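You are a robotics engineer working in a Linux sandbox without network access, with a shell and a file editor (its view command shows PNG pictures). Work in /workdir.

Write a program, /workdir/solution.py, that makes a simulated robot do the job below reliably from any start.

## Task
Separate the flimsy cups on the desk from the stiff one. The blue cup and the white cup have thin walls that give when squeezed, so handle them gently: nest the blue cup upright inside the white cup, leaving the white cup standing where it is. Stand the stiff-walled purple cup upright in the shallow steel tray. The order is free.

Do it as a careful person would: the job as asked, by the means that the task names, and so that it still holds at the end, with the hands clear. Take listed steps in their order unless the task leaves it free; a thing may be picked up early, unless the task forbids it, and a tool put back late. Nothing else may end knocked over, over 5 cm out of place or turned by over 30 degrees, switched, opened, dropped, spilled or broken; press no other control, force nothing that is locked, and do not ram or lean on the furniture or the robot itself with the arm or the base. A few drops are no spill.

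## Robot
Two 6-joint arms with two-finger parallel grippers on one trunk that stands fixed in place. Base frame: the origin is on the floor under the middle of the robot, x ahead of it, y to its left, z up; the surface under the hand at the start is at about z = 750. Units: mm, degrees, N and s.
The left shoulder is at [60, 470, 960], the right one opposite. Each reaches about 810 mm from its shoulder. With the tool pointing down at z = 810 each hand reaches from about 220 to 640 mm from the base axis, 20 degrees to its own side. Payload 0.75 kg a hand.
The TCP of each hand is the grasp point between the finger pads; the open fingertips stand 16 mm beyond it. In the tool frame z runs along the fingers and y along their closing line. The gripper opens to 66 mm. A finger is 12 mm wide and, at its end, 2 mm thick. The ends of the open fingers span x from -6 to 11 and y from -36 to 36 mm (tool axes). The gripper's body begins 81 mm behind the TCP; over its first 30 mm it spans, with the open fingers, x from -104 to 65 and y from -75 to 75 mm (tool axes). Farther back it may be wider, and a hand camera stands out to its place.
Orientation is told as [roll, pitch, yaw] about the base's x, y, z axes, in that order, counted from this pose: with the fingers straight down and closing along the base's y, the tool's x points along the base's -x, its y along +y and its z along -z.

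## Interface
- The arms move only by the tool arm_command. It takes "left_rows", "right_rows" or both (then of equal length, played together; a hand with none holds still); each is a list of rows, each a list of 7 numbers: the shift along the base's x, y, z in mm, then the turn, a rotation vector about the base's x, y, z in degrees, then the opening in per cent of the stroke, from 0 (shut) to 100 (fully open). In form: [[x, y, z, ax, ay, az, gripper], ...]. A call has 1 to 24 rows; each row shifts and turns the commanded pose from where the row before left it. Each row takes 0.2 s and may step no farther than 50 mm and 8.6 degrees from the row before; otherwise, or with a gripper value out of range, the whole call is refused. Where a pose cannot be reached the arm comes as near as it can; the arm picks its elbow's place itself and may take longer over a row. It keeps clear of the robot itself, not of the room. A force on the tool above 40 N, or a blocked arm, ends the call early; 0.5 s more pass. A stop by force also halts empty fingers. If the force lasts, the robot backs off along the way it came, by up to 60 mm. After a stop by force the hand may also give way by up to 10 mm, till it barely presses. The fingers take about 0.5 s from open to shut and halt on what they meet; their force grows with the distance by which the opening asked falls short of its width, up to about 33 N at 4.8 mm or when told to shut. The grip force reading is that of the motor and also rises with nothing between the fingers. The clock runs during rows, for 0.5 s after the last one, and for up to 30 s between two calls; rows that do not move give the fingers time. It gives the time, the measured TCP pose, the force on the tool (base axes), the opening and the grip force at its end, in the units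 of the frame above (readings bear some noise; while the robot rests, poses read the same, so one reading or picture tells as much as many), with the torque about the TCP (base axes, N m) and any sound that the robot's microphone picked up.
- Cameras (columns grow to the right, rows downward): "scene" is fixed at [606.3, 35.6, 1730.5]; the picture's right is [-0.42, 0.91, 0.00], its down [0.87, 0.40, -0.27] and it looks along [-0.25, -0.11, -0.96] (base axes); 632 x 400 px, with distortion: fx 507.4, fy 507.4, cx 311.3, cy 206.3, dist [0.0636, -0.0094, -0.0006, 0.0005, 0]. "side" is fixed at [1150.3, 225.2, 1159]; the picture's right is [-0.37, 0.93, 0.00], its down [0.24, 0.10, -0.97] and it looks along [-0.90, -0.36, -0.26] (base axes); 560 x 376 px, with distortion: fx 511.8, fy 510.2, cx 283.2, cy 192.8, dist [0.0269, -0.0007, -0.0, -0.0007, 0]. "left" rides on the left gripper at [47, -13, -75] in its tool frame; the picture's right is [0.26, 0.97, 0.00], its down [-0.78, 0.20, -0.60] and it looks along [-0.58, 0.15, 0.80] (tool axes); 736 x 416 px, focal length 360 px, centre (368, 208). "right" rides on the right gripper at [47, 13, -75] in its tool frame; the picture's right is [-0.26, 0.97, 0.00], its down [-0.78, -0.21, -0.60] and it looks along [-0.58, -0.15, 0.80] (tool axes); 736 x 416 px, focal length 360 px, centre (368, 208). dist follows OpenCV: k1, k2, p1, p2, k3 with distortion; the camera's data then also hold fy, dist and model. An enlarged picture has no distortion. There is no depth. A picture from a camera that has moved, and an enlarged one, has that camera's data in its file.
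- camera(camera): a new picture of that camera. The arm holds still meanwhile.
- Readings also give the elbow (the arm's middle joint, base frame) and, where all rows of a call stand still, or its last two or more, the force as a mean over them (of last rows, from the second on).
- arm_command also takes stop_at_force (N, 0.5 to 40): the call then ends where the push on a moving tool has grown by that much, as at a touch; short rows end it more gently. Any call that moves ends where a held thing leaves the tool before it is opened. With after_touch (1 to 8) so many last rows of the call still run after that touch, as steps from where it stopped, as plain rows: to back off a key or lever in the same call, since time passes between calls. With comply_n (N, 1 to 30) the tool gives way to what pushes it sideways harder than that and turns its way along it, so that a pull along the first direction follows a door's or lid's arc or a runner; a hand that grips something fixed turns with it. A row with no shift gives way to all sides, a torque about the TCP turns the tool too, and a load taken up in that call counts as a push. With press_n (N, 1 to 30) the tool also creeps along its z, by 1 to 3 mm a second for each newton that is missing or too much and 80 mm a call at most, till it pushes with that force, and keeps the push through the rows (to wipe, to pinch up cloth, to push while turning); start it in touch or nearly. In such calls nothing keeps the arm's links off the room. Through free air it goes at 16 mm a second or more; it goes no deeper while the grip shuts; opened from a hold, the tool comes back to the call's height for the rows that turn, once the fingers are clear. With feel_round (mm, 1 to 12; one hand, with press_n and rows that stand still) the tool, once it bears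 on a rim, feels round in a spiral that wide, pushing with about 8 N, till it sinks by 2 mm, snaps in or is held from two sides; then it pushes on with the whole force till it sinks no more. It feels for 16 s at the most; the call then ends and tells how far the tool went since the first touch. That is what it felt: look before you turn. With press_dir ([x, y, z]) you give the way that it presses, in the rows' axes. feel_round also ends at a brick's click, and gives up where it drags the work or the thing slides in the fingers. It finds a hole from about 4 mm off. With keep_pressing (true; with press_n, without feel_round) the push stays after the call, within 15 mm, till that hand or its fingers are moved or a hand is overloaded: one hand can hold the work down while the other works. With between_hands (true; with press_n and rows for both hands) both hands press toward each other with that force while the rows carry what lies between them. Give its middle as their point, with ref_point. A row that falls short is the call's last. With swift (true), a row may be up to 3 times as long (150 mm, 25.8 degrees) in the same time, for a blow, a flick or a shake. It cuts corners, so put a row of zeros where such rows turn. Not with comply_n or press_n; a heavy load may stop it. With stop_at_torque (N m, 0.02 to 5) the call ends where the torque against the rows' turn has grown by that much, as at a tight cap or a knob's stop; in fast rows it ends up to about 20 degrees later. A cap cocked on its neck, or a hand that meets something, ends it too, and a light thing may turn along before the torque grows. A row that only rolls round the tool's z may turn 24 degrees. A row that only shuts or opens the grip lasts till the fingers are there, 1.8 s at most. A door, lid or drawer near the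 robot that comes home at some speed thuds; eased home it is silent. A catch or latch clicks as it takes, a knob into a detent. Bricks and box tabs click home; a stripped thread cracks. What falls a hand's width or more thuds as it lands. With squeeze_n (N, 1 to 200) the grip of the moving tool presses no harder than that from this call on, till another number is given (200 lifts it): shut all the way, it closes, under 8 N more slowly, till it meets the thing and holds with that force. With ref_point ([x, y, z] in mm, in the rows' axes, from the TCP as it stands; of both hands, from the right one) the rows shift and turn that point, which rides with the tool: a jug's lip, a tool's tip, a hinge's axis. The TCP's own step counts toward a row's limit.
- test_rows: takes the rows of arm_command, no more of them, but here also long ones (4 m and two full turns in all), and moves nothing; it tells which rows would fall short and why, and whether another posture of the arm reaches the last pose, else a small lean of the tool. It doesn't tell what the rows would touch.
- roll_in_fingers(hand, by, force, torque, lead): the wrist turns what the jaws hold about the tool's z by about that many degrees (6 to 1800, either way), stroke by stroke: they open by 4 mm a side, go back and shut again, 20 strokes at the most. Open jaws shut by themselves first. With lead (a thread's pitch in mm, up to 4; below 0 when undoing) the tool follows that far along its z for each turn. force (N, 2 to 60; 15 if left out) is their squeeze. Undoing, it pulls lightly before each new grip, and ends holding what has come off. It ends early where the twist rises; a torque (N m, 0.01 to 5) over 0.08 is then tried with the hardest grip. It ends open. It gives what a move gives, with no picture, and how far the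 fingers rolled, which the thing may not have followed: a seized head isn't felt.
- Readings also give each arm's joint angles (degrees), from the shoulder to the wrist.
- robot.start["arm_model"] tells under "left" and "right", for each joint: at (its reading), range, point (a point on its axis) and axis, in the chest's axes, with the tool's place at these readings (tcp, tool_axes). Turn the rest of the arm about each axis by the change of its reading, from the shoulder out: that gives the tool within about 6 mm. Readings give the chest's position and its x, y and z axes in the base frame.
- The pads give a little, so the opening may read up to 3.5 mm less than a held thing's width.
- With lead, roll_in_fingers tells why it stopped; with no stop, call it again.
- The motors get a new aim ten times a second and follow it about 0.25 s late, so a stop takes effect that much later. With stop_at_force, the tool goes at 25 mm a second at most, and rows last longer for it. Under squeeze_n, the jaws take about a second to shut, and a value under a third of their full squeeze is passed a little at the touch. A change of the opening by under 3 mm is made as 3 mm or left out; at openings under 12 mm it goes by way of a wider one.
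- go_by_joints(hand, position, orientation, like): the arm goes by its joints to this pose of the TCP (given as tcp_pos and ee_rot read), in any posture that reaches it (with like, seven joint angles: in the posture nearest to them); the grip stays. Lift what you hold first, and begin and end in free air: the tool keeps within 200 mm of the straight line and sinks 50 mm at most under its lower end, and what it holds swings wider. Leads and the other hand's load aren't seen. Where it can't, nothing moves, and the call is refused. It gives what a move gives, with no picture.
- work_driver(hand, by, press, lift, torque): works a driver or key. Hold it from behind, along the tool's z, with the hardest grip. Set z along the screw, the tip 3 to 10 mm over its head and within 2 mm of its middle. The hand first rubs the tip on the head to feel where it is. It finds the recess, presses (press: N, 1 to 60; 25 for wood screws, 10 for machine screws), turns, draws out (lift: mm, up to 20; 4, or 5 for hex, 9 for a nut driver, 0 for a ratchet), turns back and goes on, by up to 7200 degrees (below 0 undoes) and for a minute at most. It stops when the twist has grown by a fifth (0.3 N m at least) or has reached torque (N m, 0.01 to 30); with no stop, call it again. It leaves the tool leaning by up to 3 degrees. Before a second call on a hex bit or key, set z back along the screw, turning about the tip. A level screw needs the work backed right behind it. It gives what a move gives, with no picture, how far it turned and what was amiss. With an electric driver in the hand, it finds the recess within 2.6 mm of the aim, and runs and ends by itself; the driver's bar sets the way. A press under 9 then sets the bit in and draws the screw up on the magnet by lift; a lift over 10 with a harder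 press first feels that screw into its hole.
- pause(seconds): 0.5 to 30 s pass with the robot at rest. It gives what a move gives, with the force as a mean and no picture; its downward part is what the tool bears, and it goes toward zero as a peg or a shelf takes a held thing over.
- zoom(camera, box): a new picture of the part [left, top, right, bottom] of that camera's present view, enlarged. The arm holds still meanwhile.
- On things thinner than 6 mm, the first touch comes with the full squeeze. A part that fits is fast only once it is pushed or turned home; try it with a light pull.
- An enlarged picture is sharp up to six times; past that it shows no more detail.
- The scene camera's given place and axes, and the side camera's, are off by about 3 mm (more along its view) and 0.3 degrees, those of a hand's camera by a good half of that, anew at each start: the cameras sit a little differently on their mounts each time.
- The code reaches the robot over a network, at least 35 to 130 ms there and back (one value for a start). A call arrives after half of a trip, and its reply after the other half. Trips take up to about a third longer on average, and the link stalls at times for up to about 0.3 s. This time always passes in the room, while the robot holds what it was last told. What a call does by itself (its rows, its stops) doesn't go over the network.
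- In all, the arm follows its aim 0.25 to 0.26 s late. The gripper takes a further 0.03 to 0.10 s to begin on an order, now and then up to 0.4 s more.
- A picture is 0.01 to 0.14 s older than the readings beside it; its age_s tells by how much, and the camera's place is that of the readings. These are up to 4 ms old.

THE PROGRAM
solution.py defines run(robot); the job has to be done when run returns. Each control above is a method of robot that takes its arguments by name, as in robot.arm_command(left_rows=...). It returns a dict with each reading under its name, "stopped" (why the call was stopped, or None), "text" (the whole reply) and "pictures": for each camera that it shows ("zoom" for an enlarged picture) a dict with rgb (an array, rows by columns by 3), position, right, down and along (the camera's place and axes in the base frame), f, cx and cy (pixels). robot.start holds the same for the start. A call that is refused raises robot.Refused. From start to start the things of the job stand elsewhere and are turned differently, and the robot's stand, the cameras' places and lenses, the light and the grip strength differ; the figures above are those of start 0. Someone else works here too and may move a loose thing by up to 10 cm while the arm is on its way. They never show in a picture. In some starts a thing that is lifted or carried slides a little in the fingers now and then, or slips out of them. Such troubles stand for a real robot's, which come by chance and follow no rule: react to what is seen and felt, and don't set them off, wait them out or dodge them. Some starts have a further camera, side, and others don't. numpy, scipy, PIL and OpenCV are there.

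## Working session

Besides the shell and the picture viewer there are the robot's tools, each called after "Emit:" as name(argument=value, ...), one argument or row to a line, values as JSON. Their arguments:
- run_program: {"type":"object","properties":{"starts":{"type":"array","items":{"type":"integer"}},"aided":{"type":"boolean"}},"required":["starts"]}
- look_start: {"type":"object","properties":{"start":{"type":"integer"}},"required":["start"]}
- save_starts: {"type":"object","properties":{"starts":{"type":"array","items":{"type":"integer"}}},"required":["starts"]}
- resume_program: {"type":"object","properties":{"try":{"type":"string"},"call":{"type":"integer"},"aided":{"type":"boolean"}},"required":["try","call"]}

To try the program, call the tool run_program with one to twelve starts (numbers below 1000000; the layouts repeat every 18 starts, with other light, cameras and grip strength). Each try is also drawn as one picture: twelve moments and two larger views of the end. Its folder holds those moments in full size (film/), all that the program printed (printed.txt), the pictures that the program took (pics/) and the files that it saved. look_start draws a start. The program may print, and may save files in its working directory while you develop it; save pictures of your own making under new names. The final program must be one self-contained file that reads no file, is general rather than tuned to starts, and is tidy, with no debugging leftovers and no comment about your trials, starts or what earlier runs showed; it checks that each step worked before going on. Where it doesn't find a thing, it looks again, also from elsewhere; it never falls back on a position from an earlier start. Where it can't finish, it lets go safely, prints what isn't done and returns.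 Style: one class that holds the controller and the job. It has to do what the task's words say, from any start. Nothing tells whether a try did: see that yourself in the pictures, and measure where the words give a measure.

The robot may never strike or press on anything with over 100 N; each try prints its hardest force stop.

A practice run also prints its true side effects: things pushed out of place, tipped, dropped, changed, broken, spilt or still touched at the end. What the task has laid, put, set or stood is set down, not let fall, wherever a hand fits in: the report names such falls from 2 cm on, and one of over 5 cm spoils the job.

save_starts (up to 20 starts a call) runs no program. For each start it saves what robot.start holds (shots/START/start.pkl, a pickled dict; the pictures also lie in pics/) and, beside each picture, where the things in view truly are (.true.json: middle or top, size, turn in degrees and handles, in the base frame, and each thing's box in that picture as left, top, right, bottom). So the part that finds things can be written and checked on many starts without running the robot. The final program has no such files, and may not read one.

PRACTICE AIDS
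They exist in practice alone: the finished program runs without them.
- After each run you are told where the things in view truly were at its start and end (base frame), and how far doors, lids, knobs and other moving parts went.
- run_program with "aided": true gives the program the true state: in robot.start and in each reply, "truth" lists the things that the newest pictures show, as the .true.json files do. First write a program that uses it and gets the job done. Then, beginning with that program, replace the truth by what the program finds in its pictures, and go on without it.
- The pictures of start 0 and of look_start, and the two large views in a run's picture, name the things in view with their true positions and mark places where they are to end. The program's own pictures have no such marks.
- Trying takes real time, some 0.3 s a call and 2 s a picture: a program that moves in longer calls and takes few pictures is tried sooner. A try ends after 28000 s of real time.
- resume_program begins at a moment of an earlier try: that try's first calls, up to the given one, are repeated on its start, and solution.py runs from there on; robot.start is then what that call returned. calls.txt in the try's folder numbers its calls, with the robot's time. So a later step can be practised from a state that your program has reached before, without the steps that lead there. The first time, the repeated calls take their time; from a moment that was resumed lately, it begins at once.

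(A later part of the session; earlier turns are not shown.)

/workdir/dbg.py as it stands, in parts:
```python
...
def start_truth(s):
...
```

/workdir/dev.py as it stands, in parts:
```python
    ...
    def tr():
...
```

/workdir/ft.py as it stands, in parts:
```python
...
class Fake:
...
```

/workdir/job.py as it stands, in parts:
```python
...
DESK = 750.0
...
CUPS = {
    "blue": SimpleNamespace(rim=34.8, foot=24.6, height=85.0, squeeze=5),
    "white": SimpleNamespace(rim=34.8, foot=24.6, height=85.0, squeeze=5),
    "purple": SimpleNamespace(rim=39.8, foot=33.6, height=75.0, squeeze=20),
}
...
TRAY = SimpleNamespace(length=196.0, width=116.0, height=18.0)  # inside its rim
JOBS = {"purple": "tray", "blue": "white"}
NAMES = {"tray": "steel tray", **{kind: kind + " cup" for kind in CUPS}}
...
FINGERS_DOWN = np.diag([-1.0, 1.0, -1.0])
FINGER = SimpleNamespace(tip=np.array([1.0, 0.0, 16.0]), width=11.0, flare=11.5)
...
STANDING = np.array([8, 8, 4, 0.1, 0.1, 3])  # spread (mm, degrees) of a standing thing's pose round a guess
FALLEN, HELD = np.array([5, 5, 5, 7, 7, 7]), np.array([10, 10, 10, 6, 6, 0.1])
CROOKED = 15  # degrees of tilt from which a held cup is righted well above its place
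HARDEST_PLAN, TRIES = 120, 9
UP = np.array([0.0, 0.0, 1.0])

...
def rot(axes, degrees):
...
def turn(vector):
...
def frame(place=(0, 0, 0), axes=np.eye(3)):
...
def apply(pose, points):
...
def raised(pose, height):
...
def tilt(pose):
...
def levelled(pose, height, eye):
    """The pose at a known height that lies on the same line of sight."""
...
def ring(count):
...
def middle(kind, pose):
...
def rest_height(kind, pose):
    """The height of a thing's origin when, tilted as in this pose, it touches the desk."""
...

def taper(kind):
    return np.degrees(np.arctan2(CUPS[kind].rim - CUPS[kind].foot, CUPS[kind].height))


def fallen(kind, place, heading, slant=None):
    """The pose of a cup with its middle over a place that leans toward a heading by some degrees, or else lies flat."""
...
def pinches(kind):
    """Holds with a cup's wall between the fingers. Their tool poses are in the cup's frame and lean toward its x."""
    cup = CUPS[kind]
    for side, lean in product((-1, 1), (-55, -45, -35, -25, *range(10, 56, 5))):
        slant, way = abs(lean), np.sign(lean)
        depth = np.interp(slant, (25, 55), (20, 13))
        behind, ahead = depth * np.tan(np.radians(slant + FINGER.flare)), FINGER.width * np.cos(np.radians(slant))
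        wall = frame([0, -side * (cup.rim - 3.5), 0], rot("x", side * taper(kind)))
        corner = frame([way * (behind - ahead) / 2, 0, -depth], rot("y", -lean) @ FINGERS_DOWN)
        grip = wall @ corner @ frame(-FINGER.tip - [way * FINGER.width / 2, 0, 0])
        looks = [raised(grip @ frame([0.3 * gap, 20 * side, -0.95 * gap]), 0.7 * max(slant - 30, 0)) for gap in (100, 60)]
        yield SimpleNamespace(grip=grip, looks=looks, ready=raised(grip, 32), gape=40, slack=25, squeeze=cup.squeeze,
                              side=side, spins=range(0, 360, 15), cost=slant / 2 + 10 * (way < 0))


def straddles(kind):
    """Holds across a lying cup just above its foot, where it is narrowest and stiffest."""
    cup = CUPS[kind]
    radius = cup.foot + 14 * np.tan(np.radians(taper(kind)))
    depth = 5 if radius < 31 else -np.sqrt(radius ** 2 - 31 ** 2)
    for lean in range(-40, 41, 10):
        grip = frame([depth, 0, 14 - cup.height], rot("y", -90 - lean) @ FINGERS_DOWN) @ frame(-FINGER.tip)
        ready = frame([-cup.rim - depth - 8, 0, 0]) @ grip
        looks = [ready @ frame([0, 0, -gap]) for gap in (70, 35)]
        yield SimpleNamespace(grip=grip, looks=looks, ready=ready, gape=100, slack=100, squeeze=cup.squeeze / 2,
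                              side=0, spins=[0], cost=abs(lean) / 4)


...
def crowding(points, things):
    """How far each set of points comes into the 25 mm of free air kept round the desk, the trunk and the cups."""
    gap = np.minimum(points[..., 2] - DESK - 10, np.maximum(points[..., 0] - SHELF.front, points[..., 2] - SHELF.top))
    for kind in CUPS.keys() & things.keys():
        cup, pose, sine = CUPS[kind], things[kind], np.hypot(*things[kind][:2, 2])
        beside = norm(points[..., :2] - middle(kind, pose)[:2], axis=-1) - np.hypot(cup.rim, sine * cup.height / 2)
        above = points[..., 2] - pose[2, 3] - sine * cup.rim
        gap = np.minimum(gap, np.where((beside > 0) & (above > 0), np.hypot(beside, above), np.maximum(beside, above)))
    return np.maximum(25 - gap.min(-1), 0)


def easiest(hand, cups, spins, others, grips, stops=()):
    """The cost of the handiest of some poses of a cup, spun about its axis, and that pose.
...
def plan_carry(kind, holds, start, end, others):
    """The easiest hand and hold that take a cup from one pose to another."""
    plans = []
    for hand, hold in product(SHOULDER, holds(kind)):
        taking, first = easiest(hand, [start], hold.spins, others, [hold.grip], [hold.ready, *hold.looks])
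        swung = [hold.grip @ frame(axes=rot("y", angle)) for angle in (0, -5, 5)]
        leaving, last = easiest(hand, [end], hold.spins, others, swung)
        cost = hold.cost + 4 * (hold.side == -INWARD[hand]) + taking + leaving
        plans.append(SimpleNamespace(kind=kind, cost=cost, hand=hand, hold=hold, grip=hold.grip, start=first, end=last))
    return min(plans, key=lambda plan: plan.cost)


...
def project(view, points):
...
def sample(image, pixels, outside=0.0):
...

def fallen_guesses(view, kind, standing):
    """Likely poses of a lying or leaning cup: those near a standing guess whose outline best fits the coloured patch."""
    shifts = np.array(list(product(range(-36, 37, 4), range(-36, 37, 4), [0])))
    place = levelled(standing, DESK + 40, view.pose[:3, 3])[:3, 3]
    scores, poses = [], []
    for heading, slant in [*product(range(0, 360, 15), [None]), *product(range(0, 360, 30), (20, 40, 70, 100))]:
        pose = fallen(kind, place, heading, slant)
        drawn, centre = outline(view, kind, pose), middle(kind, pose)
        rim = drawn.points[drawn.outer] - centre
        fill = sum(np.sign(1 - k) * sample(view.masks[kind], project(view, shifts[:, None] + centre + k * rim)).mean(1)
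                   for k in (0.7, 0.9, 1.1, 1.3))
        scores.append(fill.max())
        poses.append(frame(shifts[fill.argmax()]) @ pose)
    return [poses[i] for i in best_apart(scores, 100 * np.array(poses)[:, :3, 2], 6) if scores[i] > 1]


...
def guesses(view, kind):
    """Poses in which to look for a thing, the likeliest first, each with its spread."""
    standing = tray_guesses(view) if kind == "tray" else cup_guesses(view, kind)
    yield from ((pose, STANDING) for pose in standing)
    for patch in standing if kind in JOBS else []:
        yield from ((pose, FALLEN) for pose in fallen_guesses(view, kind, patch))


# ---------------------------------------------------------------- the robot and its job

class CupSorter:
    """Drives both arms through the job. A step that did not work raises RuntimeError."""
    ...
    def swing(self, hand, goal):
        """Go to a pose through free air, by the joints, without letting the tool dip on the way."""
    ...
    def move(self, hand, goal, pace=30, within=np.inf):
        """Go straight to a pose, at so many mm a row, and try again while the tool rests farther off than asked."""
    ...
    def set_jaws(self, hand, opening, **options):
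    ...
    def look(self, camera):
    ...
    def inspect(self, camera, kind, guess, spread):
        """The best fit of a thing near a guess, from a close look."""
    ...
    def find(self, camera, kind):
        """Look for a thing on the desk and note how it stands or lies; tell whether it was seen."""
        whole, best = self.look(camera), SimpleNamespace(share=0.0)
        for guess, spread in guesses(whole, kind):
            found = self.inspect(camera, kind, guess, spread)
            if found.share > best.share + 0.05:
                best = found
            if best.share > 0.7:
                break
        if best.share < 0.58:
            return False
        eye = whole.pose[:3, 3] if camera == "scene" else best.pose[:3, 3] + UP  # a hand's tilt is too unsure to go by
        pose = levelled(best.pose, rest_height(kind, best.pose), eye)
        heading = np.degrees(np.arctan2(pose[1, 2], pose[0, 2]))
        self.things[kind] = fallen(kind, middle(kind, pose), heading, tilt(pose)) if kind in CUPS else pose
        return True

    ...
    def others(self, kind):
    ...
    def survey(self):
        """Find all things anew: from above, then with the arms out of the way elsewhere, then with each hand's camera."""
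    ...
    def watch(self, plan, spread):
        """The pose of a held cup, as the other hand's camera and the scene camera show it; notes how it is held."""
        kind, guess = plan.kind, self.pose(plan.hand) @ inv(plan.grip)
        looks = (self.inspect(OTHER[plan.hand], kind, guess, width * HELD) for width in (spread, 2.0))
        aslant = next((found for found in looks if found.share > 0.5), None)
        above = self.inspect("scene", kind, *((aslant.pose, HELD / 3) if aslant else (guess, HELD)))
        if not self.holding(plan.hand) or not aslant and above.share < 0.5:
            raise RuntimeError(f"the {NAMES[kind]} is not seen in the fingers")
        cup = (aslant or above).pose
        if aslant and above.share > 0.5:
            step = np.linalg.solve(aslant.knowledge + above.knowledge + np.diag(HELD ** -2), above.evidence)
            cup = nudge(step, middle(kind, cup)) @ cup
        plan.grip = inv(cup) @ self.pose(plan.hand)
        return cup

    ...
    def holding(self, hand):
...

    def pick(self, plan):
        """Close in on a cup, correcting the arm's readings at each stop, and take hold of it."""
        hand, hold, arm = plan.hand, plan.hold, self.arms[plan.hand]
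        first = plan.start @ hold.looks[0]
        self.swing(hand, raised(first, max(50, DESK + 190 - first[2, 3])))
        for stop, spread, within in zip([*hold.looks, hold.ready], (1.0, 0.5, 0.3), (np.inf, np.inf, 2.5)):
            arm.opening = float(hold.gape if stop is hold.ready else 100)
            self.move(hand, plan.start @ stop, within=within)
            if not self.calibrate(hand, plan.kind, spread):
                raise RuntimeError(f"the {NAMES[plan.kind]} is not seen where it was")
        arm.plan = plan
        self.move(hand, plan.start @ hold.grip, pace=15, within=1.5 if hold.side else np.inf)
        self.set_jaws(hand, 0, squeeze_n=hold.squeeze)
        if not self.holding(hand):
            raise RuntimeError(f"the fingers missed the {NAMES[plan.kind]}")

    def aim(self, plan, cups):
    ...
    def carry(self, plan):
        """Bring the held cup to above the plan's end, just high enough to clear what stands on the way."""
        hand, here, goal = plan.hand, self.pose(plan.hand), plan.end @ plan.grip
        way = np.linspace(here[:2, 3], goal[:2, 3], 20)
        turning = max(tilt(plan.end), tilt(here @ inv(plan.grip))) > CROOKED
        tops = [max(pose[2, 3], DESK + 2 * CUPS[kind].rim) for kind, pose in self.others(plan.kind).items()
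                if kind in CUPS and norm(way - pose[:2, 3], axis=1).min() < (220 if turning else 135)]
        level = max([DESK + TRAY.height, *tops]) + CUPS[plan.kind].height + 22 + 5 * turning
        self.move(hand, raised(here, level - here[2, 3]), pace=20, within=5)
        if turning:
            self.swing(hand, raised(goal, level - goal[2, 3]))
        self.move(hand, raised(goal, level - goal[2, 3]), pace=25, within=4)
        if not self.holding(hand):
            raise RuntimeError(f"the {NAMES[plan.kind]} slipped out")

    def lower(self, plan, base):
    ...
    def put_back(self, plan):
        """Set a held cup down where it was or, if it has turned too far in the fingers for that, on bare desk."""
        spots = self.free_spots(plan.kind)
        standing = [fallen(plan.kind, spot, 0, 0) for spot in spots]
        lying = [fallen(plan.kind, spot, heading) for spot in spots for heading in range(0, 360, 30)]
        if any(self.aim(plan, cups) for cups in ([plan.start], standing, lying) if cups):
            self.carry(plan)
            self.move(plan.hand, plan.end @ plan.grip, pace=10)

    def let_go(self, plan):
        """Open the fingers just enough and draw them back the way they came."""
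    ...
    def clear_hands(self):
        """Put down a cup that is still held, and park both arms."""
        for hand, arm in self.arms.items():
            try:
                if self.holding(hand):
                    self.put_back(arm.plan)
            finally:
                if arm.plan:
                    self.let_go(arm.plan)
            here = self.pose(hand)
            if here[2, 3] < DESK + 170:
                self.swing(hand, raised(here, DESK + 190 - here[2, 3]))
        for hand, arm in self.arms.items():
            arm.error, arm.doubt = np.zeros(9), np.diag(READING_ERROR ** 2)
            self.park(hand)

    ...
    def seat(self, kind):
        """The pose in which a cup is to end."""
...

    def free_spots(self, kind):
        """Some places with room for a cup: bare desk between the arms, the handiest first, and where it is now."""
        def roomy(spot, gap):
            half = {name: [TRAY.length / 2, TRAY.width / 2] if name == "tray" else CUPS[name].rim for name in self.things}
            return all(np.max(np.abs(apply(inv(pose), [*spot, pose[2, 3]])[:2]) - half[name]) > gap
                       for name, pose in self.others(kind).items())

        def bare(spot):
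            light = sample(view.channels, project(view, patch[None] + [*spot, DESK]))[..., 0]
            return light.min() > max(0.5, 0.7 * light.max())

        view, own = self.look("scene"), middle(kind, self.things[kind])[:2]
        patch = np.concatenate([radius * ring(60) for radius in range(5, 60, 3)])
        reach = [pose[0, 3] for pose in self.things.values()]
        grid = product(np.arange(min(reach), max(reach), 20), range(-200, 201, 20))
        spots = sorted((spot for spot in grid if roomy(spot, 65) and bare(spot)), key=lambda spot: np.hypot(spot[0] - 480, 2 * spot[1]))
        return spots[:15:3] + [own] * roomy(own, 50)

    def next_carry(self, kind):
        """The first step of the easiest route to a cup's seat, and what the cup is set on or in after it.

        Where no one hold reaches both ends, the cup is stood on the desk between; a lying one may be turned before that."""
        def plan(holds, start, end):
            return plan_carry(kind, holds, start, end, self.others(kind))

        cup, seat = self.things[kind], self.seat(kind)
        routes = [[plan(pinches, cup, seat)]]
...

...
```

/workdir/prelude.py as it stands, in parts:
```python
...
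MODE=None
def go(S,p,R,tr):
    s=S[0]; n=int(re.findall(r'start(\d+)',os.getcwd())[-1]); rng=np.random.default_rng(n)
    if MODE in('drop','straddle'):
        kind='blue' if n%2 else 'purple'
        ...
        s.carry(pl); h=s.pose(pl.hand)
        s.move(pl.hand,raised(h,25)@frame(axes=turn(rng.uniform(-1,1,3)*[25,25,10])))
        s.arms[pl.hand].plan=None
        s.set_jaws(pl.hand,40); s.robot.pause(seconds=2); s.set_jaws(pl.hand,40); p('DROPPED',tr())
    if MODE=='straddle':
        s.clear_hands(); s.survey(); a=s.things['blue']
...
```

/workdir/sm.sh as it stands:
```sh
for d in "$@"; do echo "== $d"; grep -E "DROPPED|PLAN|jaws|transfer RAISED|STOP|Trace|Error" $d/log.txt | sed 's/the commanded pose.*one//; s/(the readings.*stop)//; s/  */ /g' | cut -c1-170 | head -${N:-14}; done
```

```bash
cd /workdir && python3 - <<'EOF'
s=open('job.py').read()
def rep(a,b):
    global s
    assert s.count(a)==1,(s.count(a),a); s=s.replace(a,b)
rep('''        whole, best = self.look(camera), SimpleNamespace(share=0.0)
        for guess, spread in guesses(whole, kind):
            found = self.inspect(camera, kind, guess, spread)
            if found.share > best.share + 0.05:
                best = found
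            if best.share > 0.7:
                break
        if best.share < 0.58:
            return False
        eye = whole.pose[:3, 3] if camera == "scene" else best.pose[:3, 3] + UP  # a hand's tilt is too unsure to go by
        pose = levelled(best.pose, rest_height(kind, best.pose), eye)
''','''        whole, best, bar = self.look(camera), None, 0.56
        for guess, spread in guesses(whole, kind):
            found = self.inspect(camera, kind, guess, spread)
            merit = min(found.share, found.hits / 80)
            if merit > bar:
                best, bar = found.pose, merit + 0.08
            if merit > 0.7:
                break
        if best is None:
            return False
        eye = whole.pose[:3, 3] if camera == "scene" else best[:3, 3] + UP  # a hand's tilt is too unsure to go by
        pose = levelled(best, rest_height(kind, best), eye)
''')
open('job.py','w').write(s)
EOF
cp dev.py solution.py; grep -n "^MODE" prelude.py
```

```text
4:MODE=None
```

Emit:
run_program(
  starts=[306,310],
  aided=true,
)

```text
start 306: the program ran to its end; ended at 211 s after 248 calls; force stops 0; side effects: cup tipped; picture: runs/029_start306/film.png
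truly, at the start (base frame, mm): rinse cup middle [615.0, -190.0, 793.0], turned -94.0 degrees; rinse cup middle [660.0, -66.0, 793.0], turned -11.0 degrees; mixer cup middle [506.0, 150.0, 788.0], turned -122.0 degrees; instrument tray top [376.0, -67.0, 753.0], turned 92.0 degrees; instrument tray middle [376.0, -67.0, 759.0], turned 92.0 degrees
truly, at the end (base frame, mm): rinse cup middle [760.0, -150.0, 793.0], turned -44.0 degrees; rinse cup middle [660.0, -65.0, 793.0], turned -11.0 degrees; mixer cup middle [380.0, -68.0, 792.0], turned -105.0 degrees; instrument tray top [376.0, -67.0, 753.0], turned 92.0 degrees; treatment plan sheet middle [532.0, -451.0, 750.0], its own corners [[398.0, -573.0, 750.0], [602.0, -618.0, 751.0], [667.0, -329.0, 751.0], [462.0, -283.0, 750.0]], 100% lying open
truly, parts that move: desk phone zero key slides from 0 (shut) to 2 (open) mm: -0 at the start, -0 to -0 on the way, -0 at the end; desk phone nine key slides from 0 (shut) to 2 (open) mm: -0 at the start, -0 to -0 on the way, -0 at the end; cove light switch turns from -9 (shut) to 9 (open) degrees: 9 at the start, 9 to 9 on the way, 9 at the end
Starting over: stopped in row 9 (right hand): the held thing left the tool; the commanded pose is now the measured one
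Starting over: stopped in row 10 (right hand): the held thing left the tool; the commanded pose is now the measured one
Starting over: the blue cup slipped out
Starting over: the blue cup or the white cup is out of reach
Starting over: the blue cup or the white cup is out of reach
Starting over: the blue cup or the white cup is out of reach
Starting over: the blue cup or the white cup is out of reach
Starting over: the blue cup or the white cup is out of reach
Starting over: the blue cup or the white cup is out of reach
Starting over: the blue cup or the white cup is out of reach
Not done: the blue cup is not seen upright in the white cup.

start 310: the program ran to its end; ended at 123 s after 114 calls; force stops 0; side effects: none; picture: runs/029_start310/film.png
truly, at the start (base frame, mm): rinse cup middle [469.0, -115.0, 793.0], turned 21.0 degrees; rinse cup middle [631.0, 109.0, 793.0], turned 11.0 degrees; mixer cup middle [526.0, 254.0, 788.0], turned 159.0 degrees; instrument tray top [427.0, 76.0, 753.0], turned -84.0 degrees; instrument tray middle [427.0, 76.0, 759.0], turned -84.0 degrees
truly, at the end (base frame, mm): rinse cup middle [633.0, 106.0, 826.0], turned 54.0 degrees; rinse cup middle [633.0, 106.0, 793.0], turned 10.0 degrees; mixer cup middle [427.0, 76.0, 792.0], turned 135.0 degrees; instrument tray top [427.0, 76.0, 753.0], turned -84.0 degrees
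truly, parts that move: desk phone zero key slides from 0 (shut) to 2 (open) mm: -0 at the start, -0 to -0 on the way, -0 at the end; desk phone nine key slides from 0 (shut) to 2 (open) mm: -0 at the start, -0 to -0 on the way, -0 at the end; wall spot switch turns from -9 (shut) to 9 (open) degrees: 9 at the start, 9 to 9 on the way, 9 at the end
```

```bash
cd /workdir && awk '/PLAN blue/{f=1} f' runs/029_start306/log.txt | grep -E "PLAN|jaws|STOP|RAISED|B\[" | sed 's/  */ /g; s/the commanded.*one//' | cut -c1-190 | head -44
```

```text
 53.2 PLAN blue white right side 1 lean 55 cost 40 [ 608.2 -192.1 792.5] [0. 0. 1.] -> [653.3 -68.4 825.5] [0. 0. 1.]
 78.8 jaws r 0 4.3 7.5 B[617, -188, 794]t3y-100 
 78.8 STOP 73 stopped in row 9 (right hand): the held thing left the tool; 
 81.8 move RAISED stopped in row 9 (right hand): the held thing left the tool;  B[730, -144, 779]t83y-104 
 81.8 transfer RAISED stopped in row 9 (right hand): the held thing left the tool;  
 83.2 jaws r 25 16.1 0.1 B[731, -146, 779]t84y-97 
 84.8 move c75 r [ 643.2 -198.8 973.6] err [ 0.5 0.6 -6.9] q [ 11 48 49 57 65 -76] op 16.1 0.0 B[731, -146, 778]t84y-96 
 93.1 PLAN blue desk right side 0 lean 130 cost 83 [ 723.4 -147.5 779.7] [1. 0.2 0.1] -> [531.4 0. 779.5] [0. 1. 0.1]
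 114.5 jaws r 0 50.7 2.2 B[731, -145, 779]t84y-97 
 114.5 STOP 99 stopped in row 10 (right hand): the held thing left the tool; 
 117.4 move RAISED stopped in row 10 (right hand): the held thing left the tool;  B[760, -150, 793]t180y-44 
 117.4 transfer RAISED stopped in row 10 (right hand): the held thing left the tool;  
 122.7 jaws r 100 65.7 0.1 
 130.6 next_carry RAISED the blue cup or the white cup is out of reach 
 130.6 transfer RAISED the blue cup or the white cup is out of reach 
 141.4 next_carry RAISED the blue cup or the white cup is out of reach 
 141.4 transfer RAISED the blue cup or the white cup is out of reach 
 152.0 next_carry RAISED the blue cup or the white cup is out of reach 
 152.0 transfer RAISED the blue cup or the white cup is out of reach 
 162.4 next_carry RAISED the blue cup or the white cup is out of reach 
 162.4 transfer RAISED the blue cup or the white cup is out of reach 
 172.9 next_carry RAISED the blue cup or the white cup is out of reach 
 172.9 transfer RAISED the blue cup or the white cup is out of reach 
 183.2 next_carry RAISED the blue cup or the white cup is out of reach 
 183.2 transfer RAISED the blue cup or the white cup is out of reach 
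 193.4 next_carry RAISED the blue cup or the white cup is out of reach 
 193.4 transfer RAISED the blue cup or the white cup is out of reach 
```

```bash
cd /workdir && d=runs/029_start306; awk '$1==130.6' $d/log.txt | grep blue | sed 's/  */ /g' | cut -c1-150; f=$(awk '$1==130.6' $d/log.txt | grep -oE "f[0-9]+ c[0-9]+ blue" | head -1 | cut -d' ' -f1); python3 mont.py /tmp/m.png 2 0.8 $(ls $d/pics/*_scene.png | tail -1) $d/${f}_blue.jpg; grep -n "swing" $d/log.txt | awk '$2>120 && $2<131' | cut -c1-40
```

```text
 130.6 f44 c113 blue step [ 6.9 -3.2 -1.5 -0. -0. 0. ] hits 53 share 0.52 mid [ 746.9 -143.2 791. ] tilt 0.0 
 130.6 f45 c114 blue step [ 5.9 -11.6 -0.5 0. 0. 0. ] hits 6 share 0.00 mid [700.9 128.4 792. ] tilt 0.0 
 130.6 f46 c115 blue step [ 3. -6.7 -0.5 -9.5 -4.1 1.5] hits 31 share 0.31 mid [ 751. -160.9 797.9] tilt 29.8 
 130.6 f47 c116 blue step [ -6.9 5.4 -3.2 -14.2 -14.3 1.9] hits 59 share 0.61 mid [ 745.1 -144.7 795.1] tilt 5.4 
 130.6 f48 c117 blue step [-3. -0.6 0.2 -1.2 4.9 0.5] hits 21 share 0.20 mid [ 741.1 -146.8 798.5] tilt 15.3 
 130.6 f49 c118 blue step [-2.1 -1.6 -0.3 8.9 17.8 -6.2] hits 39 share 0.58 mid [ 762. -155.8 791.3] tilt 119.8 
 130.6 f50 c119 blue step [-13.9 2.9 -2.5 3.2 22.8 -7.2] hits 44 share 0.53 mid [ 754.2 -151.3 795.8] tilt 21.4 
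 130.6 f51 c120 blue step [ -1.7 -2.3 0. -9.5 -18.2 -2.1] hits 37 share 0.46 mid [ 762.4 -156.5 787.7] tilt 49.5 
 130.6 find scene blue True (array([ 745.2, -144.8, 794.6]), 5)
 130.6 next_carry RAISED the blue cup or the white cup is out of reach 
 130.6 transfer RAISED the blue cup or the white cup is out of reach 
124: 120.2 swing c102 r [ 685.4 -155.2  
128: 125.4 swing c106 l [ 271.8  392.9 1
129: 130.6 swing c107 r [ 271.8 -392.9 1
```

View /tmp/m.png

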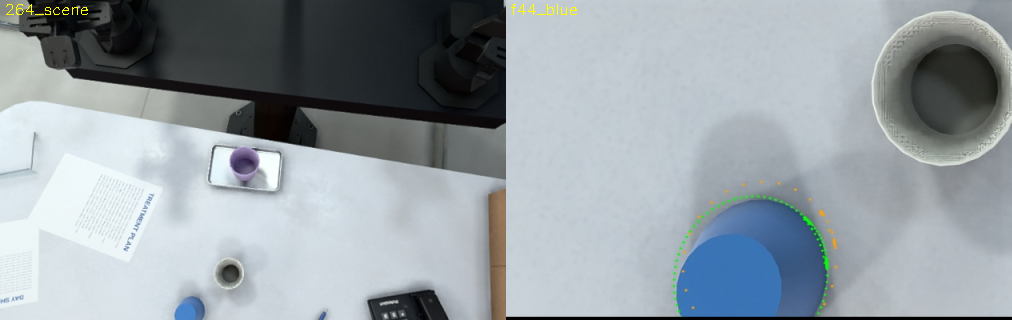

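```bash
cd /workdir; python3 - <<'EOF'
import pickle
st=pickle.load(open('shots/0/start.pkl','rb'))
m=st['arm_model']['right']; print(type(m), [ (j['range']) for j in (m['joints'] if isinstance(m,dict) else m)])
s=open('job.py').read()
def rep(a,b):
    global s
    assert s.count(a)==1,(s.count(a),a); s=s.replace(a,b)
rep('''    """Holds across a lying cup just above its foot, where it is narrowest and stiffest."""''','''    """Holds across a fallen cup just above its foot, where it is narrowest and stiffest."""''')
rep('''    for lean in range(-40, 41, 10):
        grip = frame([depth, 0, 14 - cup.height], rot("y", -90 - lean) @ FINGERS_DOWN) @ frame(-FINGER.tip)
''','''    for lean, twist in product(range(-40, 61, 10), (0, 180)):
        axes = rot("y", -90 - lean) @ FINGERS_DOWN @ rot("z", twist)
        grip = frame([depth, 0, 14 - cup.height], axes) @ frame(-FINGER.tip)
''')
rep("taking, first = easiest(hand, [start], hold.spins, others","spins = ALL_ROUND if tilt(start) > 150 else hold.spins\n        taking, first = easiest(hand, [start], spins, others")
rep("spins=range(0, 360, 15), cost","spins=ALL_ROUND, cost")
rep("UP = np.array([0.0, 0.0, 1.0])","UP, ALL_ROUND = np.array([0.0, 0.0, 1.0]), range(0, 360, 15)")
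rep("product(range(0, 360, 15), [None])","product(ALL_ROUND, [None])")
open('job.py','w').write(s)
EOF
cat > cov.py <<'EOF'
import os; os.environ['OMP_NUM_THREADS']='1'; os.environ['OPENBLAS_NUM_THREADS']='1'
import sys,time
from ft import *
np.set_printoptions(precision=0,suppress=True,linewidth=200)
mode=sys.argv[1]
def one(i):
    rng=np.random.default_rng(i); n=i%18; s=CupSorter(Fake(n)); T=start_truth(n); k='purple' if i%4==3 else 'blue'
    v=s.look('scene'); g=np.dstack(np.mgrid[:v.dark.shape[0],:v.dark.shape[1]][::-1]); d=np.dstack([(g-v.centre)/v.focal,np.ones(g.shape[:2])])@v.pose[:3,:3].T
    P=v.pose[:3,3]+d*((DESK-v.pose[2,3])/d[...,2:]); v.channels[...,0]=np.where((P[...,0]>305)&(P[...,1]>-280)&(P[...,1]<300),1,0); s.look=lambda c:v
    s.things=T
    if k=='blue': T['purple']=s.seat('purple')
    while True:
        p=T[k][:2,3]+rng.normal(size=2)*70
        if 350<p[0] and all(norm(p-T[o][:2,3])>(140 if o=='tray' else 85) for o in T if o!=k): break
    hd=rng.uniform(0,360); T[k]=fallen(k,p,hd,180 if mode=='up' else None); t=time.process_time()
    try:
        pl,b=s.next_carry(k); r=f'{b} {pl.hand[0]} side {pl.hold.side} c{pl.cost:.0f}'
    except RuntimeError: r='NONE'
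    return k,p.round().tolist(),round(hd),r,time.process_time()-t
if __name__=='__main__':
    with Pool(2) as P: R=P.map(one,range(int(sys.argv[2])))
    print('ok',sum(r[3]!='NONE' for r in R),'of',len(R),'straddle',sum('side 0' in r[3] for r in R),'direct',sum(r[3][:4] in('whit','tray') for r in R),'tmax %.0f'%max(r[4] for r in R))
    print(' '.join(f'{r[0][0]}{r[1][0]:.0f},{r[1][1]:.0f}h{r[2]}' for r in R if r[3]=='NONE'))
EOF
python3 -c "
from job import *
for h in straddles('blue'): print((fallen('blue',[0,0],0)@h.grip)[:3,2].round(1),end='')"; echo; python3 cov.py lie 60; python3 cov.py up 40
```

```text
[-0.5  0.  -0.8][-0.4  0.  -0.9][-0.2  0.  -1. ][-0.1  0.  -1. ][ 0.1  0.  -1. ][ 0.3  0.  -1. ][ 0.5  0.  -0.9][ 0.6  0.  -0.8][ 0.7  0.  -0.7]
ok 51 of 60 straddle 18 direct 30 tmax 6
p702,-79h288 b747,-32h133 p626,108h259 p694,262h46 b768,-132h207 b738,-63h33 b692,-118h136 b644,-173h327 b694,-229h309
ok 5 of 40 straddle 5 direct 0 tmax 4
b624,-199h15 b511,-126h52 p702,-79h288 b423,-127h351 b553,-243h186 b747,-32h133 p561,174h279 b504,35h217 b522,-231h298 b628,-42h68 b628,-384h292 b677,-240h253 p626,108h259 b508,-164h224 b574,-157h201 b585,-269h101 b452,-196h44 b371,-199h32 p694,262h46 b768,-132h207 b470,-240h78 b532,-100h293 p500,445h44 b515,-171h276 b657,-172h187 b738,-63h33 p617,248h242 b692,-118h136 b644,-173h327 b432,-324h87 p549,189h337 b537,-210h322 b550,-216h25 b578,-270h336 p561,121h49Traceback (most recent call last):
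  File "<stdin>", line 3, in <module>
KeyError: 'joints'
```

```bash
cd /workdir && python3 - <<'EOF'
s=open('job.py').read()
def rep(a,b):
    global s
    assert s.count(a)==1,(s.count(a),a); s=s.replace(a,b)
rep('''    """Holds across a lying cup just above its foot, where it is narrowest and stiffest."""''','''    """Holds across a fallen cup just above its foot, where it is narrowest and stiffest."""''')
rep('''    for lean in range(-40, 41, 10):
        grip = frame([depth, 0, 14 - cup.height], rot("y", -90 - lean) @ FINGERS_DOWN) @ frame(-FINGER.tip)
''','''    for lean, twist in product(range(-40, 61, 10), (0, 180)):
        axes = rot("y", -90 - lean) @ FINGERS_DOWN @ rot("z", twist)
        grip = frame([depth, 0, 14 - cup.height], axes) @ frame(-FINGER.tip)
''')
rep("taking, first = easiest(hand, [start], hold.spins, others","spins = ALL_ROUND if tilt(start) > 150 else hold.spins\n        taking, first = easiest(hand, [start], spins, others")
rep("spins=range(0, 360, 15), cost","spins=ALL_ROUND, cost")
rep("UP = np.array([0.0, 0.0, 1.0])","UP, ALL_ROUND = np.array([0.0, 0.0, 1.0]), range(0, 360, 15)")
rep("product(range(0, 360, 15), [None])","product(ALL_ROUND, [None])")
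open('job.py','w').write(s)
import pickle,re
st=pickle.load(open('shots/0/start.pkl','rb'))
print(re.findall(r"'range': (\[.*?\]\]|\[.*?\])",str(st['arm_model']['right'])))
EOF
python3 cov.py lie 60; python3 cov.py up 40
```

```text
['[[-175.0, 175.0], [-104.0, 70.0], [0.0, 0.0], [2.0, 178.0], [-175.0, 175.0], [-105.0, 126.0], [-175.0, 175.0]]']
ok 51 of 60 straddle 19 direct 30 tmax 7
p702,-79h288 b747,-32h133 p626,108h259 p694,262h46 b768,-132h207 b738,-63h33 b692,-118h136 b644,-173h327 b694,-229h309
ok 31 of 40 straddle 31 direct 0 tmax 7
b747,-32h133 b677,-240h253 b371,-199h32 p694,262h46 b768,-132h207 b532,-100h293 b515,-171h276 b738,-63h33 b692,-118h136
```

```bash
cd /workdir && sed -i 's/side=0, spins=\[0\], cost/side=0, spins=(0, -20, 20), cost/' job.py && python3 cov.py lie 60; python3 cov.py up 40; sed -i 's/return spots\[:15:3\] + \[own\]/return spots[:60:12] + [own]/' job.py;  python3 cov.py lie 60; python3 cov.py up 40
```

```text
ok 53 of 60 straddle 22 direct 29 tmax 10
p702,-79h288 b747,-32h133 p694,262h46 b768,-132h207 b738,-63h33 b692,-118h136 b694,-229h309
ok 32 of 40 straddle 32 direct 0 tmax 8
b747,-32h133 b677,-240h253 p694,262h46 b768,-132h207 b532,-100h293 b515,-171h276 b738,-63h33 b692,-118h136
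ok 53 of 60 straddle 23 direct 29 tmax 9
p702,-79h288 b747,-32h133 p694,262h46 b768,-132h207 b738,-63h33 b692,-118h136 b694,-229h309
ok 34 of 40 straddle 34 direct 0 tmax 9
p702,-79h288 b747,-32h133 p694,262h46 b768,-132h207 b515,-171h276 b738,-63h33
```

```bash
cd /workdir && python3 - <<'EOF'
s=open('job.py').read()
def rep(a,b):
    global s
    assert s.count(a)==1,(s.count(a),a); s=s.replace(a,b)
rep('''    for patch in standing if kind in JOBS else []:
        yield from ((pose, FALLEN) for pose in fallen_guesses(view, kind, patch))
''','''    for patch in standing if kind in JOBS else []:
        place = levelled(patch, DESK + 40, view.pose[:3, 3])[:3, 3]
        yield fallen(kind, place, 0, 180), STANDING
        yield from ((pose, FALLEN) for pose in fallen_guesses(view, kind, place))
''')
rep('''def fallen_guesses(view, kind, standing):
    """Likely poses of a lying or leaning cup: those near a standing guess whose outline best fits the coloured patch."""''','''def fallen_guesses(view, kind, place):
    """Likely poses of a lying or leaning cup: those near a place whose outline best fits the coloured patch there."""''')
rep('''    place = levelled(standing, DESK + 40, view.pose[:3, 3])[:3, 3]
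''','')
rep('''def taper(kind):''','''def top(kind, pose):
    """The height of a cup's highest point."""
    return pose[2, 3] + rest_height(kind, pose @ frame(axes=FINGERS_DOWN)) - DESK


def taper(kind):''')
rep("above = points[..., 2] - pose[2, 3] - sine * cup.rim","above = points[..., 2] - top(kind, pose)")
rep('''        turning = max(tilt(plan.end), tilt(here @ inv(plan.grip))) > CROOKED
        tops = [max(pose[2, 3], DESK + 2 * CUPS[kind].rim) for kind, pose in self.others(plan.kind).items()
                if kind in CUPS and norm(way - pose[:2, 3], axis=1).min() < (220 if turning else 135)]
        level = max([DESK + TRAY.height, *tops]) + CUPS[plan.kind].height + 22 + 5 * turning
''','''        cups = here @ inv(plan.grip), plan.end
        turning = max(map(tilt, cups)) > CROOKED
        tops = [top(kind, pose) for kind, pose in self.others(plan.kind).items()
                if kind in CUPS and norm(way - pose[:2, 3], axis=1).min() < (200 if turning else 135)]
        hang = max(((cup @ plan.grip) - cup)[2, 3] + rest_height(plan.kind, cup) - DESK for cup in cups)
        level = max([DESK + TRAY.height, *tops]) + hang + 22 + 5 * turning
''')
rep('''            try:
                if self.holding(hand):
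                    self.put_back(arm.plan)
            finally:
                if arm.plan:
                    self.let_go(arm.plan)
''','''            if arm.plan:
                try:
                    self.set_jaws(hand, arm.opening)
                    if self.holding(hand):
                        self.put_back(arm.plan)
                finally:
                    self.let_go(arm.plan)
''')
open('job.py','w').write(s)
EOF
python3 -c "
from job import *
for sl in (0,20,None,180): print(top('blue',fallen('blue',[0,0],30,sl)))
print([round(h.grip[2,3]) for h in pinches('blue')][:14])"
python3 - <<'EOF'
s=open('/workdir/prelude.py').read()
s=s[:s.index("    if MODE=='straddle':")]
s=s.replace("""        s.move(pl.hand,raised(h,25)@frame(axes=turn(rng.uniform(-1,1,3)*[25,25,10])))
""","""        s.swing(pl.hand,raised(h,25)@frame(axes=turn(rng.uniform(-1,1,3)*[25,25,10])))
""")
s+='''    if MODE=='upturn':
        s.clear_hands(); s.survey(); a=s.things[kind]
        if tilt(a)>60:
            P=[plan_carry(kind,straddles,fallen(kind,q,0,180),a,s.others(kind)) for q in s.free_spots(kind)]
            pl=min(P,key=lambda x:x.cost); pl.start,pl.end=pl.end,pl.start; p('upturn cost',pl.cost)
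            if pl.cost<130:
                try: s.pick(pl); s.carry(pl); s.move(pl.hand,pl.end@pl.grip,pace=10); s.let_go(pl); p('DROPPED upturned',tr())
                except RuntimeError: pass
'''
s=s.replace("('drop','straddle')","('drop','upturn')").replace("MODE=None","MODE='upturn'")
open('/workdir/prelude.py','w').write(s)
EOF
```

```text
835.0
850.189869280347
819.1042279586898
835.0
[0, -1, -2, -4, -3, -3, -3, -3, -2, -1, 0, 1, 1, 1]
```

Emit:
run_program(
  starts=[201],
  aided=true,
)

```text
start 201: the program ran to its end; ended at 352 s after 270 calls; force stops 0; side effects: none; picture: runs/030_start201/film.png
truly, at the start (base frame, mm): rinse cup middle [446.0, -144.0, 793.0], turned 85.0 degrees; rinse cup middle [580.0, -59.0, 793.0], turned 80.0 degrees; mixer cup middle [559.0, 100.0, 788.0], turned -107.0 degrees; instrument tray top [357.0, 59.0, 753.0], turned 81.0 degrees; instrument tray middle [357.0, 59.0, 759.0], turned 81.0 degrees
truly, at the end (base frame, mm): rinse cup middle [609.0, -40.0, 826.0], turned -52.0 degrees; rinse cup middle [609.0, -40.0, 793.0], turned 66.0 degrees; mixer cup middle [355.0, 59.0, 792.0], turned -151.0 degrees; instrument tray top [357.0, 59.0, 753.0], turned 81.0 degrees
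truly, parts that move: desk phone zero key slides from 0 (shut) to 2 (open) mm: -0 at the start, -0 to -0 on the way, -0 at the end; desk phone nine key slides from 0 (shut) to 2 (open) mm: -0 at the start, -0 to -0 on the way, -0 at the end
Starting over: the white cup is not seen where it was
```

```bash
cd /workdir && N=30 sh sm.sh runs/030*
```

```text
== runs/030_start201
 26.1 jaws r 0 5.8 4.0 B[449, -140, 793]t1y77 
 33.2 jaws r 40 26.8 0.0 B[546, 13, 779]t84y161 W[584, -50, 793]t0y69 
 37.1 jaws r 40 26.8 0.0 B[548, 13, 779]t84y161 
 37.1 DROPPED 
 67.3 jaws r 0 52.2 3.3 B[554, 17, 779]t83y161 W[586, -38, 791]t4y68 
 82.1 jaws r 0.0 0.0 3.0 
 83.8 jaws r 100 65.7 0.0 
 92.0 PLAN purple tray left side -1 lean 16 cost 10 [561.9 103.8 787.5] [ 0. -0. 1.] -> [359.4 63.7 790.5] [0. 0. 1.]
 125.1 jaws l 0 2.5 23.2 B[542, 15, 779]t83y160 P[557, 98, 788]t0y-110 
 143.1 jaws l 25 16.5 0.1 P[355, 59, 792]t0y-151 
 154.7 PLAN blue white left side 1 lean 55 cost 46 [544.7 19. 779.6] [0.3 0.9 0.1] -> [583.9 -28.5 825.5] [0. 0. 1.]
 185.8 jaws l 0 8.2 5.0 B[543, 12, 780]t82y160 W[583, -34, 793]t0y80 
 196.2 transfer RAISED the white cup is not seen where it was 
 197.9 jaws l 0.0 6.0 5.6 
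 213.2 jaws l 25 16.2 0.1 B[557, 7, 779]t83y164 
 223.6 PLAN blue desk left side -1 lean 45 cost 37 [562.2 20.2 780.2] [0.2 1. 0.1] -> [ 397.4 -120. 792.5] [0. 0. 1.]
 258.8 jaws l 0 6.9 14.6 B[561, 16, 779]t83y169 W[603, -40, 793]t0y67 
 279.2 jaws l 25 16.6 0.0 B[393, -123, 793]t0y56 
 289.6 PLAN blue white right side 1 lean 45 cost 33 [ 395.3 -119.5 792.5] [-0. -0. 1.] -> [610.8 -38.4 825.5] [0. 0. 1.]
 315.0 jaws r 0 5.4 5.6 B[390, -123, 794]t5y55 
 336.8 jaws r 25 16.3 0.1 B[609, -40, 826]t0y-52 W[609, -40, 793]t0y66 
```

```bash
cd /workdir; awk '$1>=63 && $1<=84' runs/030_start201/log.txt | grep -v " cal " | sed 's/  */ /g' | cut -c1-190; echo;  awk '($1>=183 && $1<=197) || ($1>=205 && $1<=216)' runs/030_start201/log.txt | grep -v " cal " | sed 's/  */ /g' | cut -c1-190
```

```text
 67.3 jaws r 0 52.2 3.3 B[554, 17, 779]t83y161 W[586, -38, 791]t4y68 
 72.5 move c58 r [552.2 -13.6 940.2] err [-1.9 1.2 -6.7] q [ 37 47 49 26 53 -45] op 0.0 3.2 B[543, 20, 779]t83y161 W[581, -32, 793]t0y79 
 79.8 swing c60 r [ 426.1 -146.6 940.2] err [-0.2 0. 1.1] q [22 40 70 53 96 61] op 0.0 3.3 
 80.9 move c61 r [ 426.1 -146.6 940.2] err [-2. -0.9 -1.5] q [22 42 69 55 98 61] op 0.0 3.5 
 82.1 jaws r 0.0 0.0 3.0 
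 83.8 jaws r 100 65.7 0.0 

 183.4 move c150 l [580.9 50.1 805.1] err [ 0.2 -1.2 1.3] q [-33 53 66 -50 26 -41] op 26.1 0.0 
 185.8 jaws l 0 8.2 5.0 B[543, 12, 780]t82y160 W[583, -34, 793]t0y80 
 188.9 move c152 l [581.7 48.5 948.6] err [ 2.4 3.7 -3.4] q [-33 42 59 -31 40 -64] op 6.0 4.8 B[552, 15, 909]t76y162 W[596, -37, 793]t0y73 
 195.2 swing c154 l [554.1 -39. 948.6] err [ 0.7 -0.8 6.1] q [-39 50 48 -45 40 65] op 6.0 5.6 B[584, -45, 908]t6y48 
 196.2 move c155 l [554.1 -39. 948.6] err [ 1.2 -0.8 -2.5] q [-39 50 49 -44 37 64] op 6.0 4.7 B[586, -43, 900]t5y49 
 196.2 f61 c156 white step [16.6 -1.1 -0.1 0. -0. -0. ] hits 76 share 0.53 mid [600.5 -29.6 792.4] tilt 0.1 
 196.2 transfer RAISED the white cup is not seen where it was 
 205.5 swing c161 l [580.9 50.1 948.5] err [-0.7 0.5 2.4] q [-34 40 62 -31 37 -64] op 6.0 5.0 B[550, 13, 915]t77y163 
 206.5 move c162 l [580.9 50.1 948.5] err [-2.3 1.2 2.1] q [-33 40 61 -32 39 -64] op 6.0 5.0 B[547, 14, 916]t77y163 
 211.8 move c163 l [580.9 50.1 805.1] err [ 3.3 -2.1 8.1] q [-33 53 66 -52 26 -40] op 6.1 5.1 B[550, 9, 780]t80y162 W[599, -39, 793]t0y72 
 213.2 jaws l 25 16.2 0.1 B[557, 7, 779]t83y164 
 214.9 move c165 l [594.4 79.3 813.2] err [-0.6 -0.3 -4.2] q [-30 52 69 -56 28 -34] op 16.2 0.1 B[559, 17, 779]t84y169 
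```

```bash
cd /workdir && python3 - <<'EOF'
s=open('job.py').read()
def rep(a,b):
    global s
    assert s.count(a)==1,(s.count(a),a); s=s.replace(a,b)
rep('''        if turning:
            self.swing(hand, raised(goal, level - goal[2, 3]))
        self.move(hand, raised(goal, level - goal[2, 3]), pace=25, within=4)
        if not self.holding(hand):
            raise RuntimeError(f"the {NAMES[plan.kind]} slipped out")
''','''        self.check_hold(plan)
        if turning:
            self.swing(hand, raised(goal, level - goal[2, 3]))
        self.move(hand, raised(goal, level - goal[2, 3]), pace=25, within=4)
        self.check_hold(plan)
''')
rep('''        if not self.holding(hand):
            raise RuntimeError(f"the fingers missed the {NAMES[plan.kind]}")
''','''        self.check_hold(plan)
''')
rep('''    def pick(self, plan):''','''    def check_hold(self, plan):
        if not self.holding(plan.hand):
            raise RuntimeError(f"the {NAMES[plan.kind]} is not between the fingers")

    def pick(self, plan):''')
rep('''        if not self.holding(plan.hand) or not aslant and above.share < 0.5:
''','''        self.check_hold(plan)
        if not aslant and above.share < 0.5:
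''')
rep('''        """Set a held cup down where it was or, if it has turned too far in the fingers for that, on bare desk."""
        spots = self.free_spots(plan.kind)
''','''        """Stand a held cup where it stood or on bare desk; lay it down if it has turned too far in the fingers."""
        for kind in self.others(plan.kind):
            self.find("scene", kind)
        spots = self.free_spots(plan.kind)
        home = [plan.start] if tilt(plan.start) < 5 and self.room(plan.kind, plan.start[:2, 3]) > 45 else []
''')
rep("for cups in ([plan.start], standing, lying) if cups","for cups in (home, standing, lying, [plan.start]) if cups")
a=s.index("    def free_spots(self, kind):"); b=s.index("    def next_carry(self, kind):")
s=s[:a]+'''    def room(self, kind, spot):
        """How far a spot for a cup lies from the nearest other thing."""
        def gap(name, pose):
            if name in CUPS:
                return norm(middle(name, pose)[:2] - spot) - CUPS[name].rim
            return norm(np.maximum(np.abs(apply(inv(pose), [*spot, 0])[:2]) - [TRAY.length / 2, TRAY.width / 2], 0))

        return min(gap(name, pose) for name, pose in self.others(kind).items())

    def free_spots(self, kind):
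        """Some places with room for a cup: bare desk between the arms, the handiest first, and where it was seen."""
        def bare(spot):
            light = sample(view.channels, project(view, patch[None] + [*spot, DESK]))[..., 0]
            return self.room(kind, spot) > 70 and light.min() > max(0.5, 0.7 * light.max())

        view, own = self.look("scene"), middle(kind, self.things[kind])[:2]
        patch = np.concatenate([radius * ring(60) for radius in range(5, 60, 3)])
        reach = [pose[0, 3] for pose in self.things.values()]
        grid = product(np.arange(min(reach), max(reach), 20), range(-200, 201, 20))
        spots = sorted(filter(bare, grid), key=lambda spot: np.hypot(spot[0] - 480, 2 * spot[1]))
        return spots[:60:12] + ([own] if self.room(kind, own) > 55 else [])

'''+s[b:]
open('job.py','w').write(s)
EOF
python3 cov.py lie 8
```

```text
ok 6 of 8 straddle 5 direct 1 tmax 9
p702,-79h288 b747,-32h133
```

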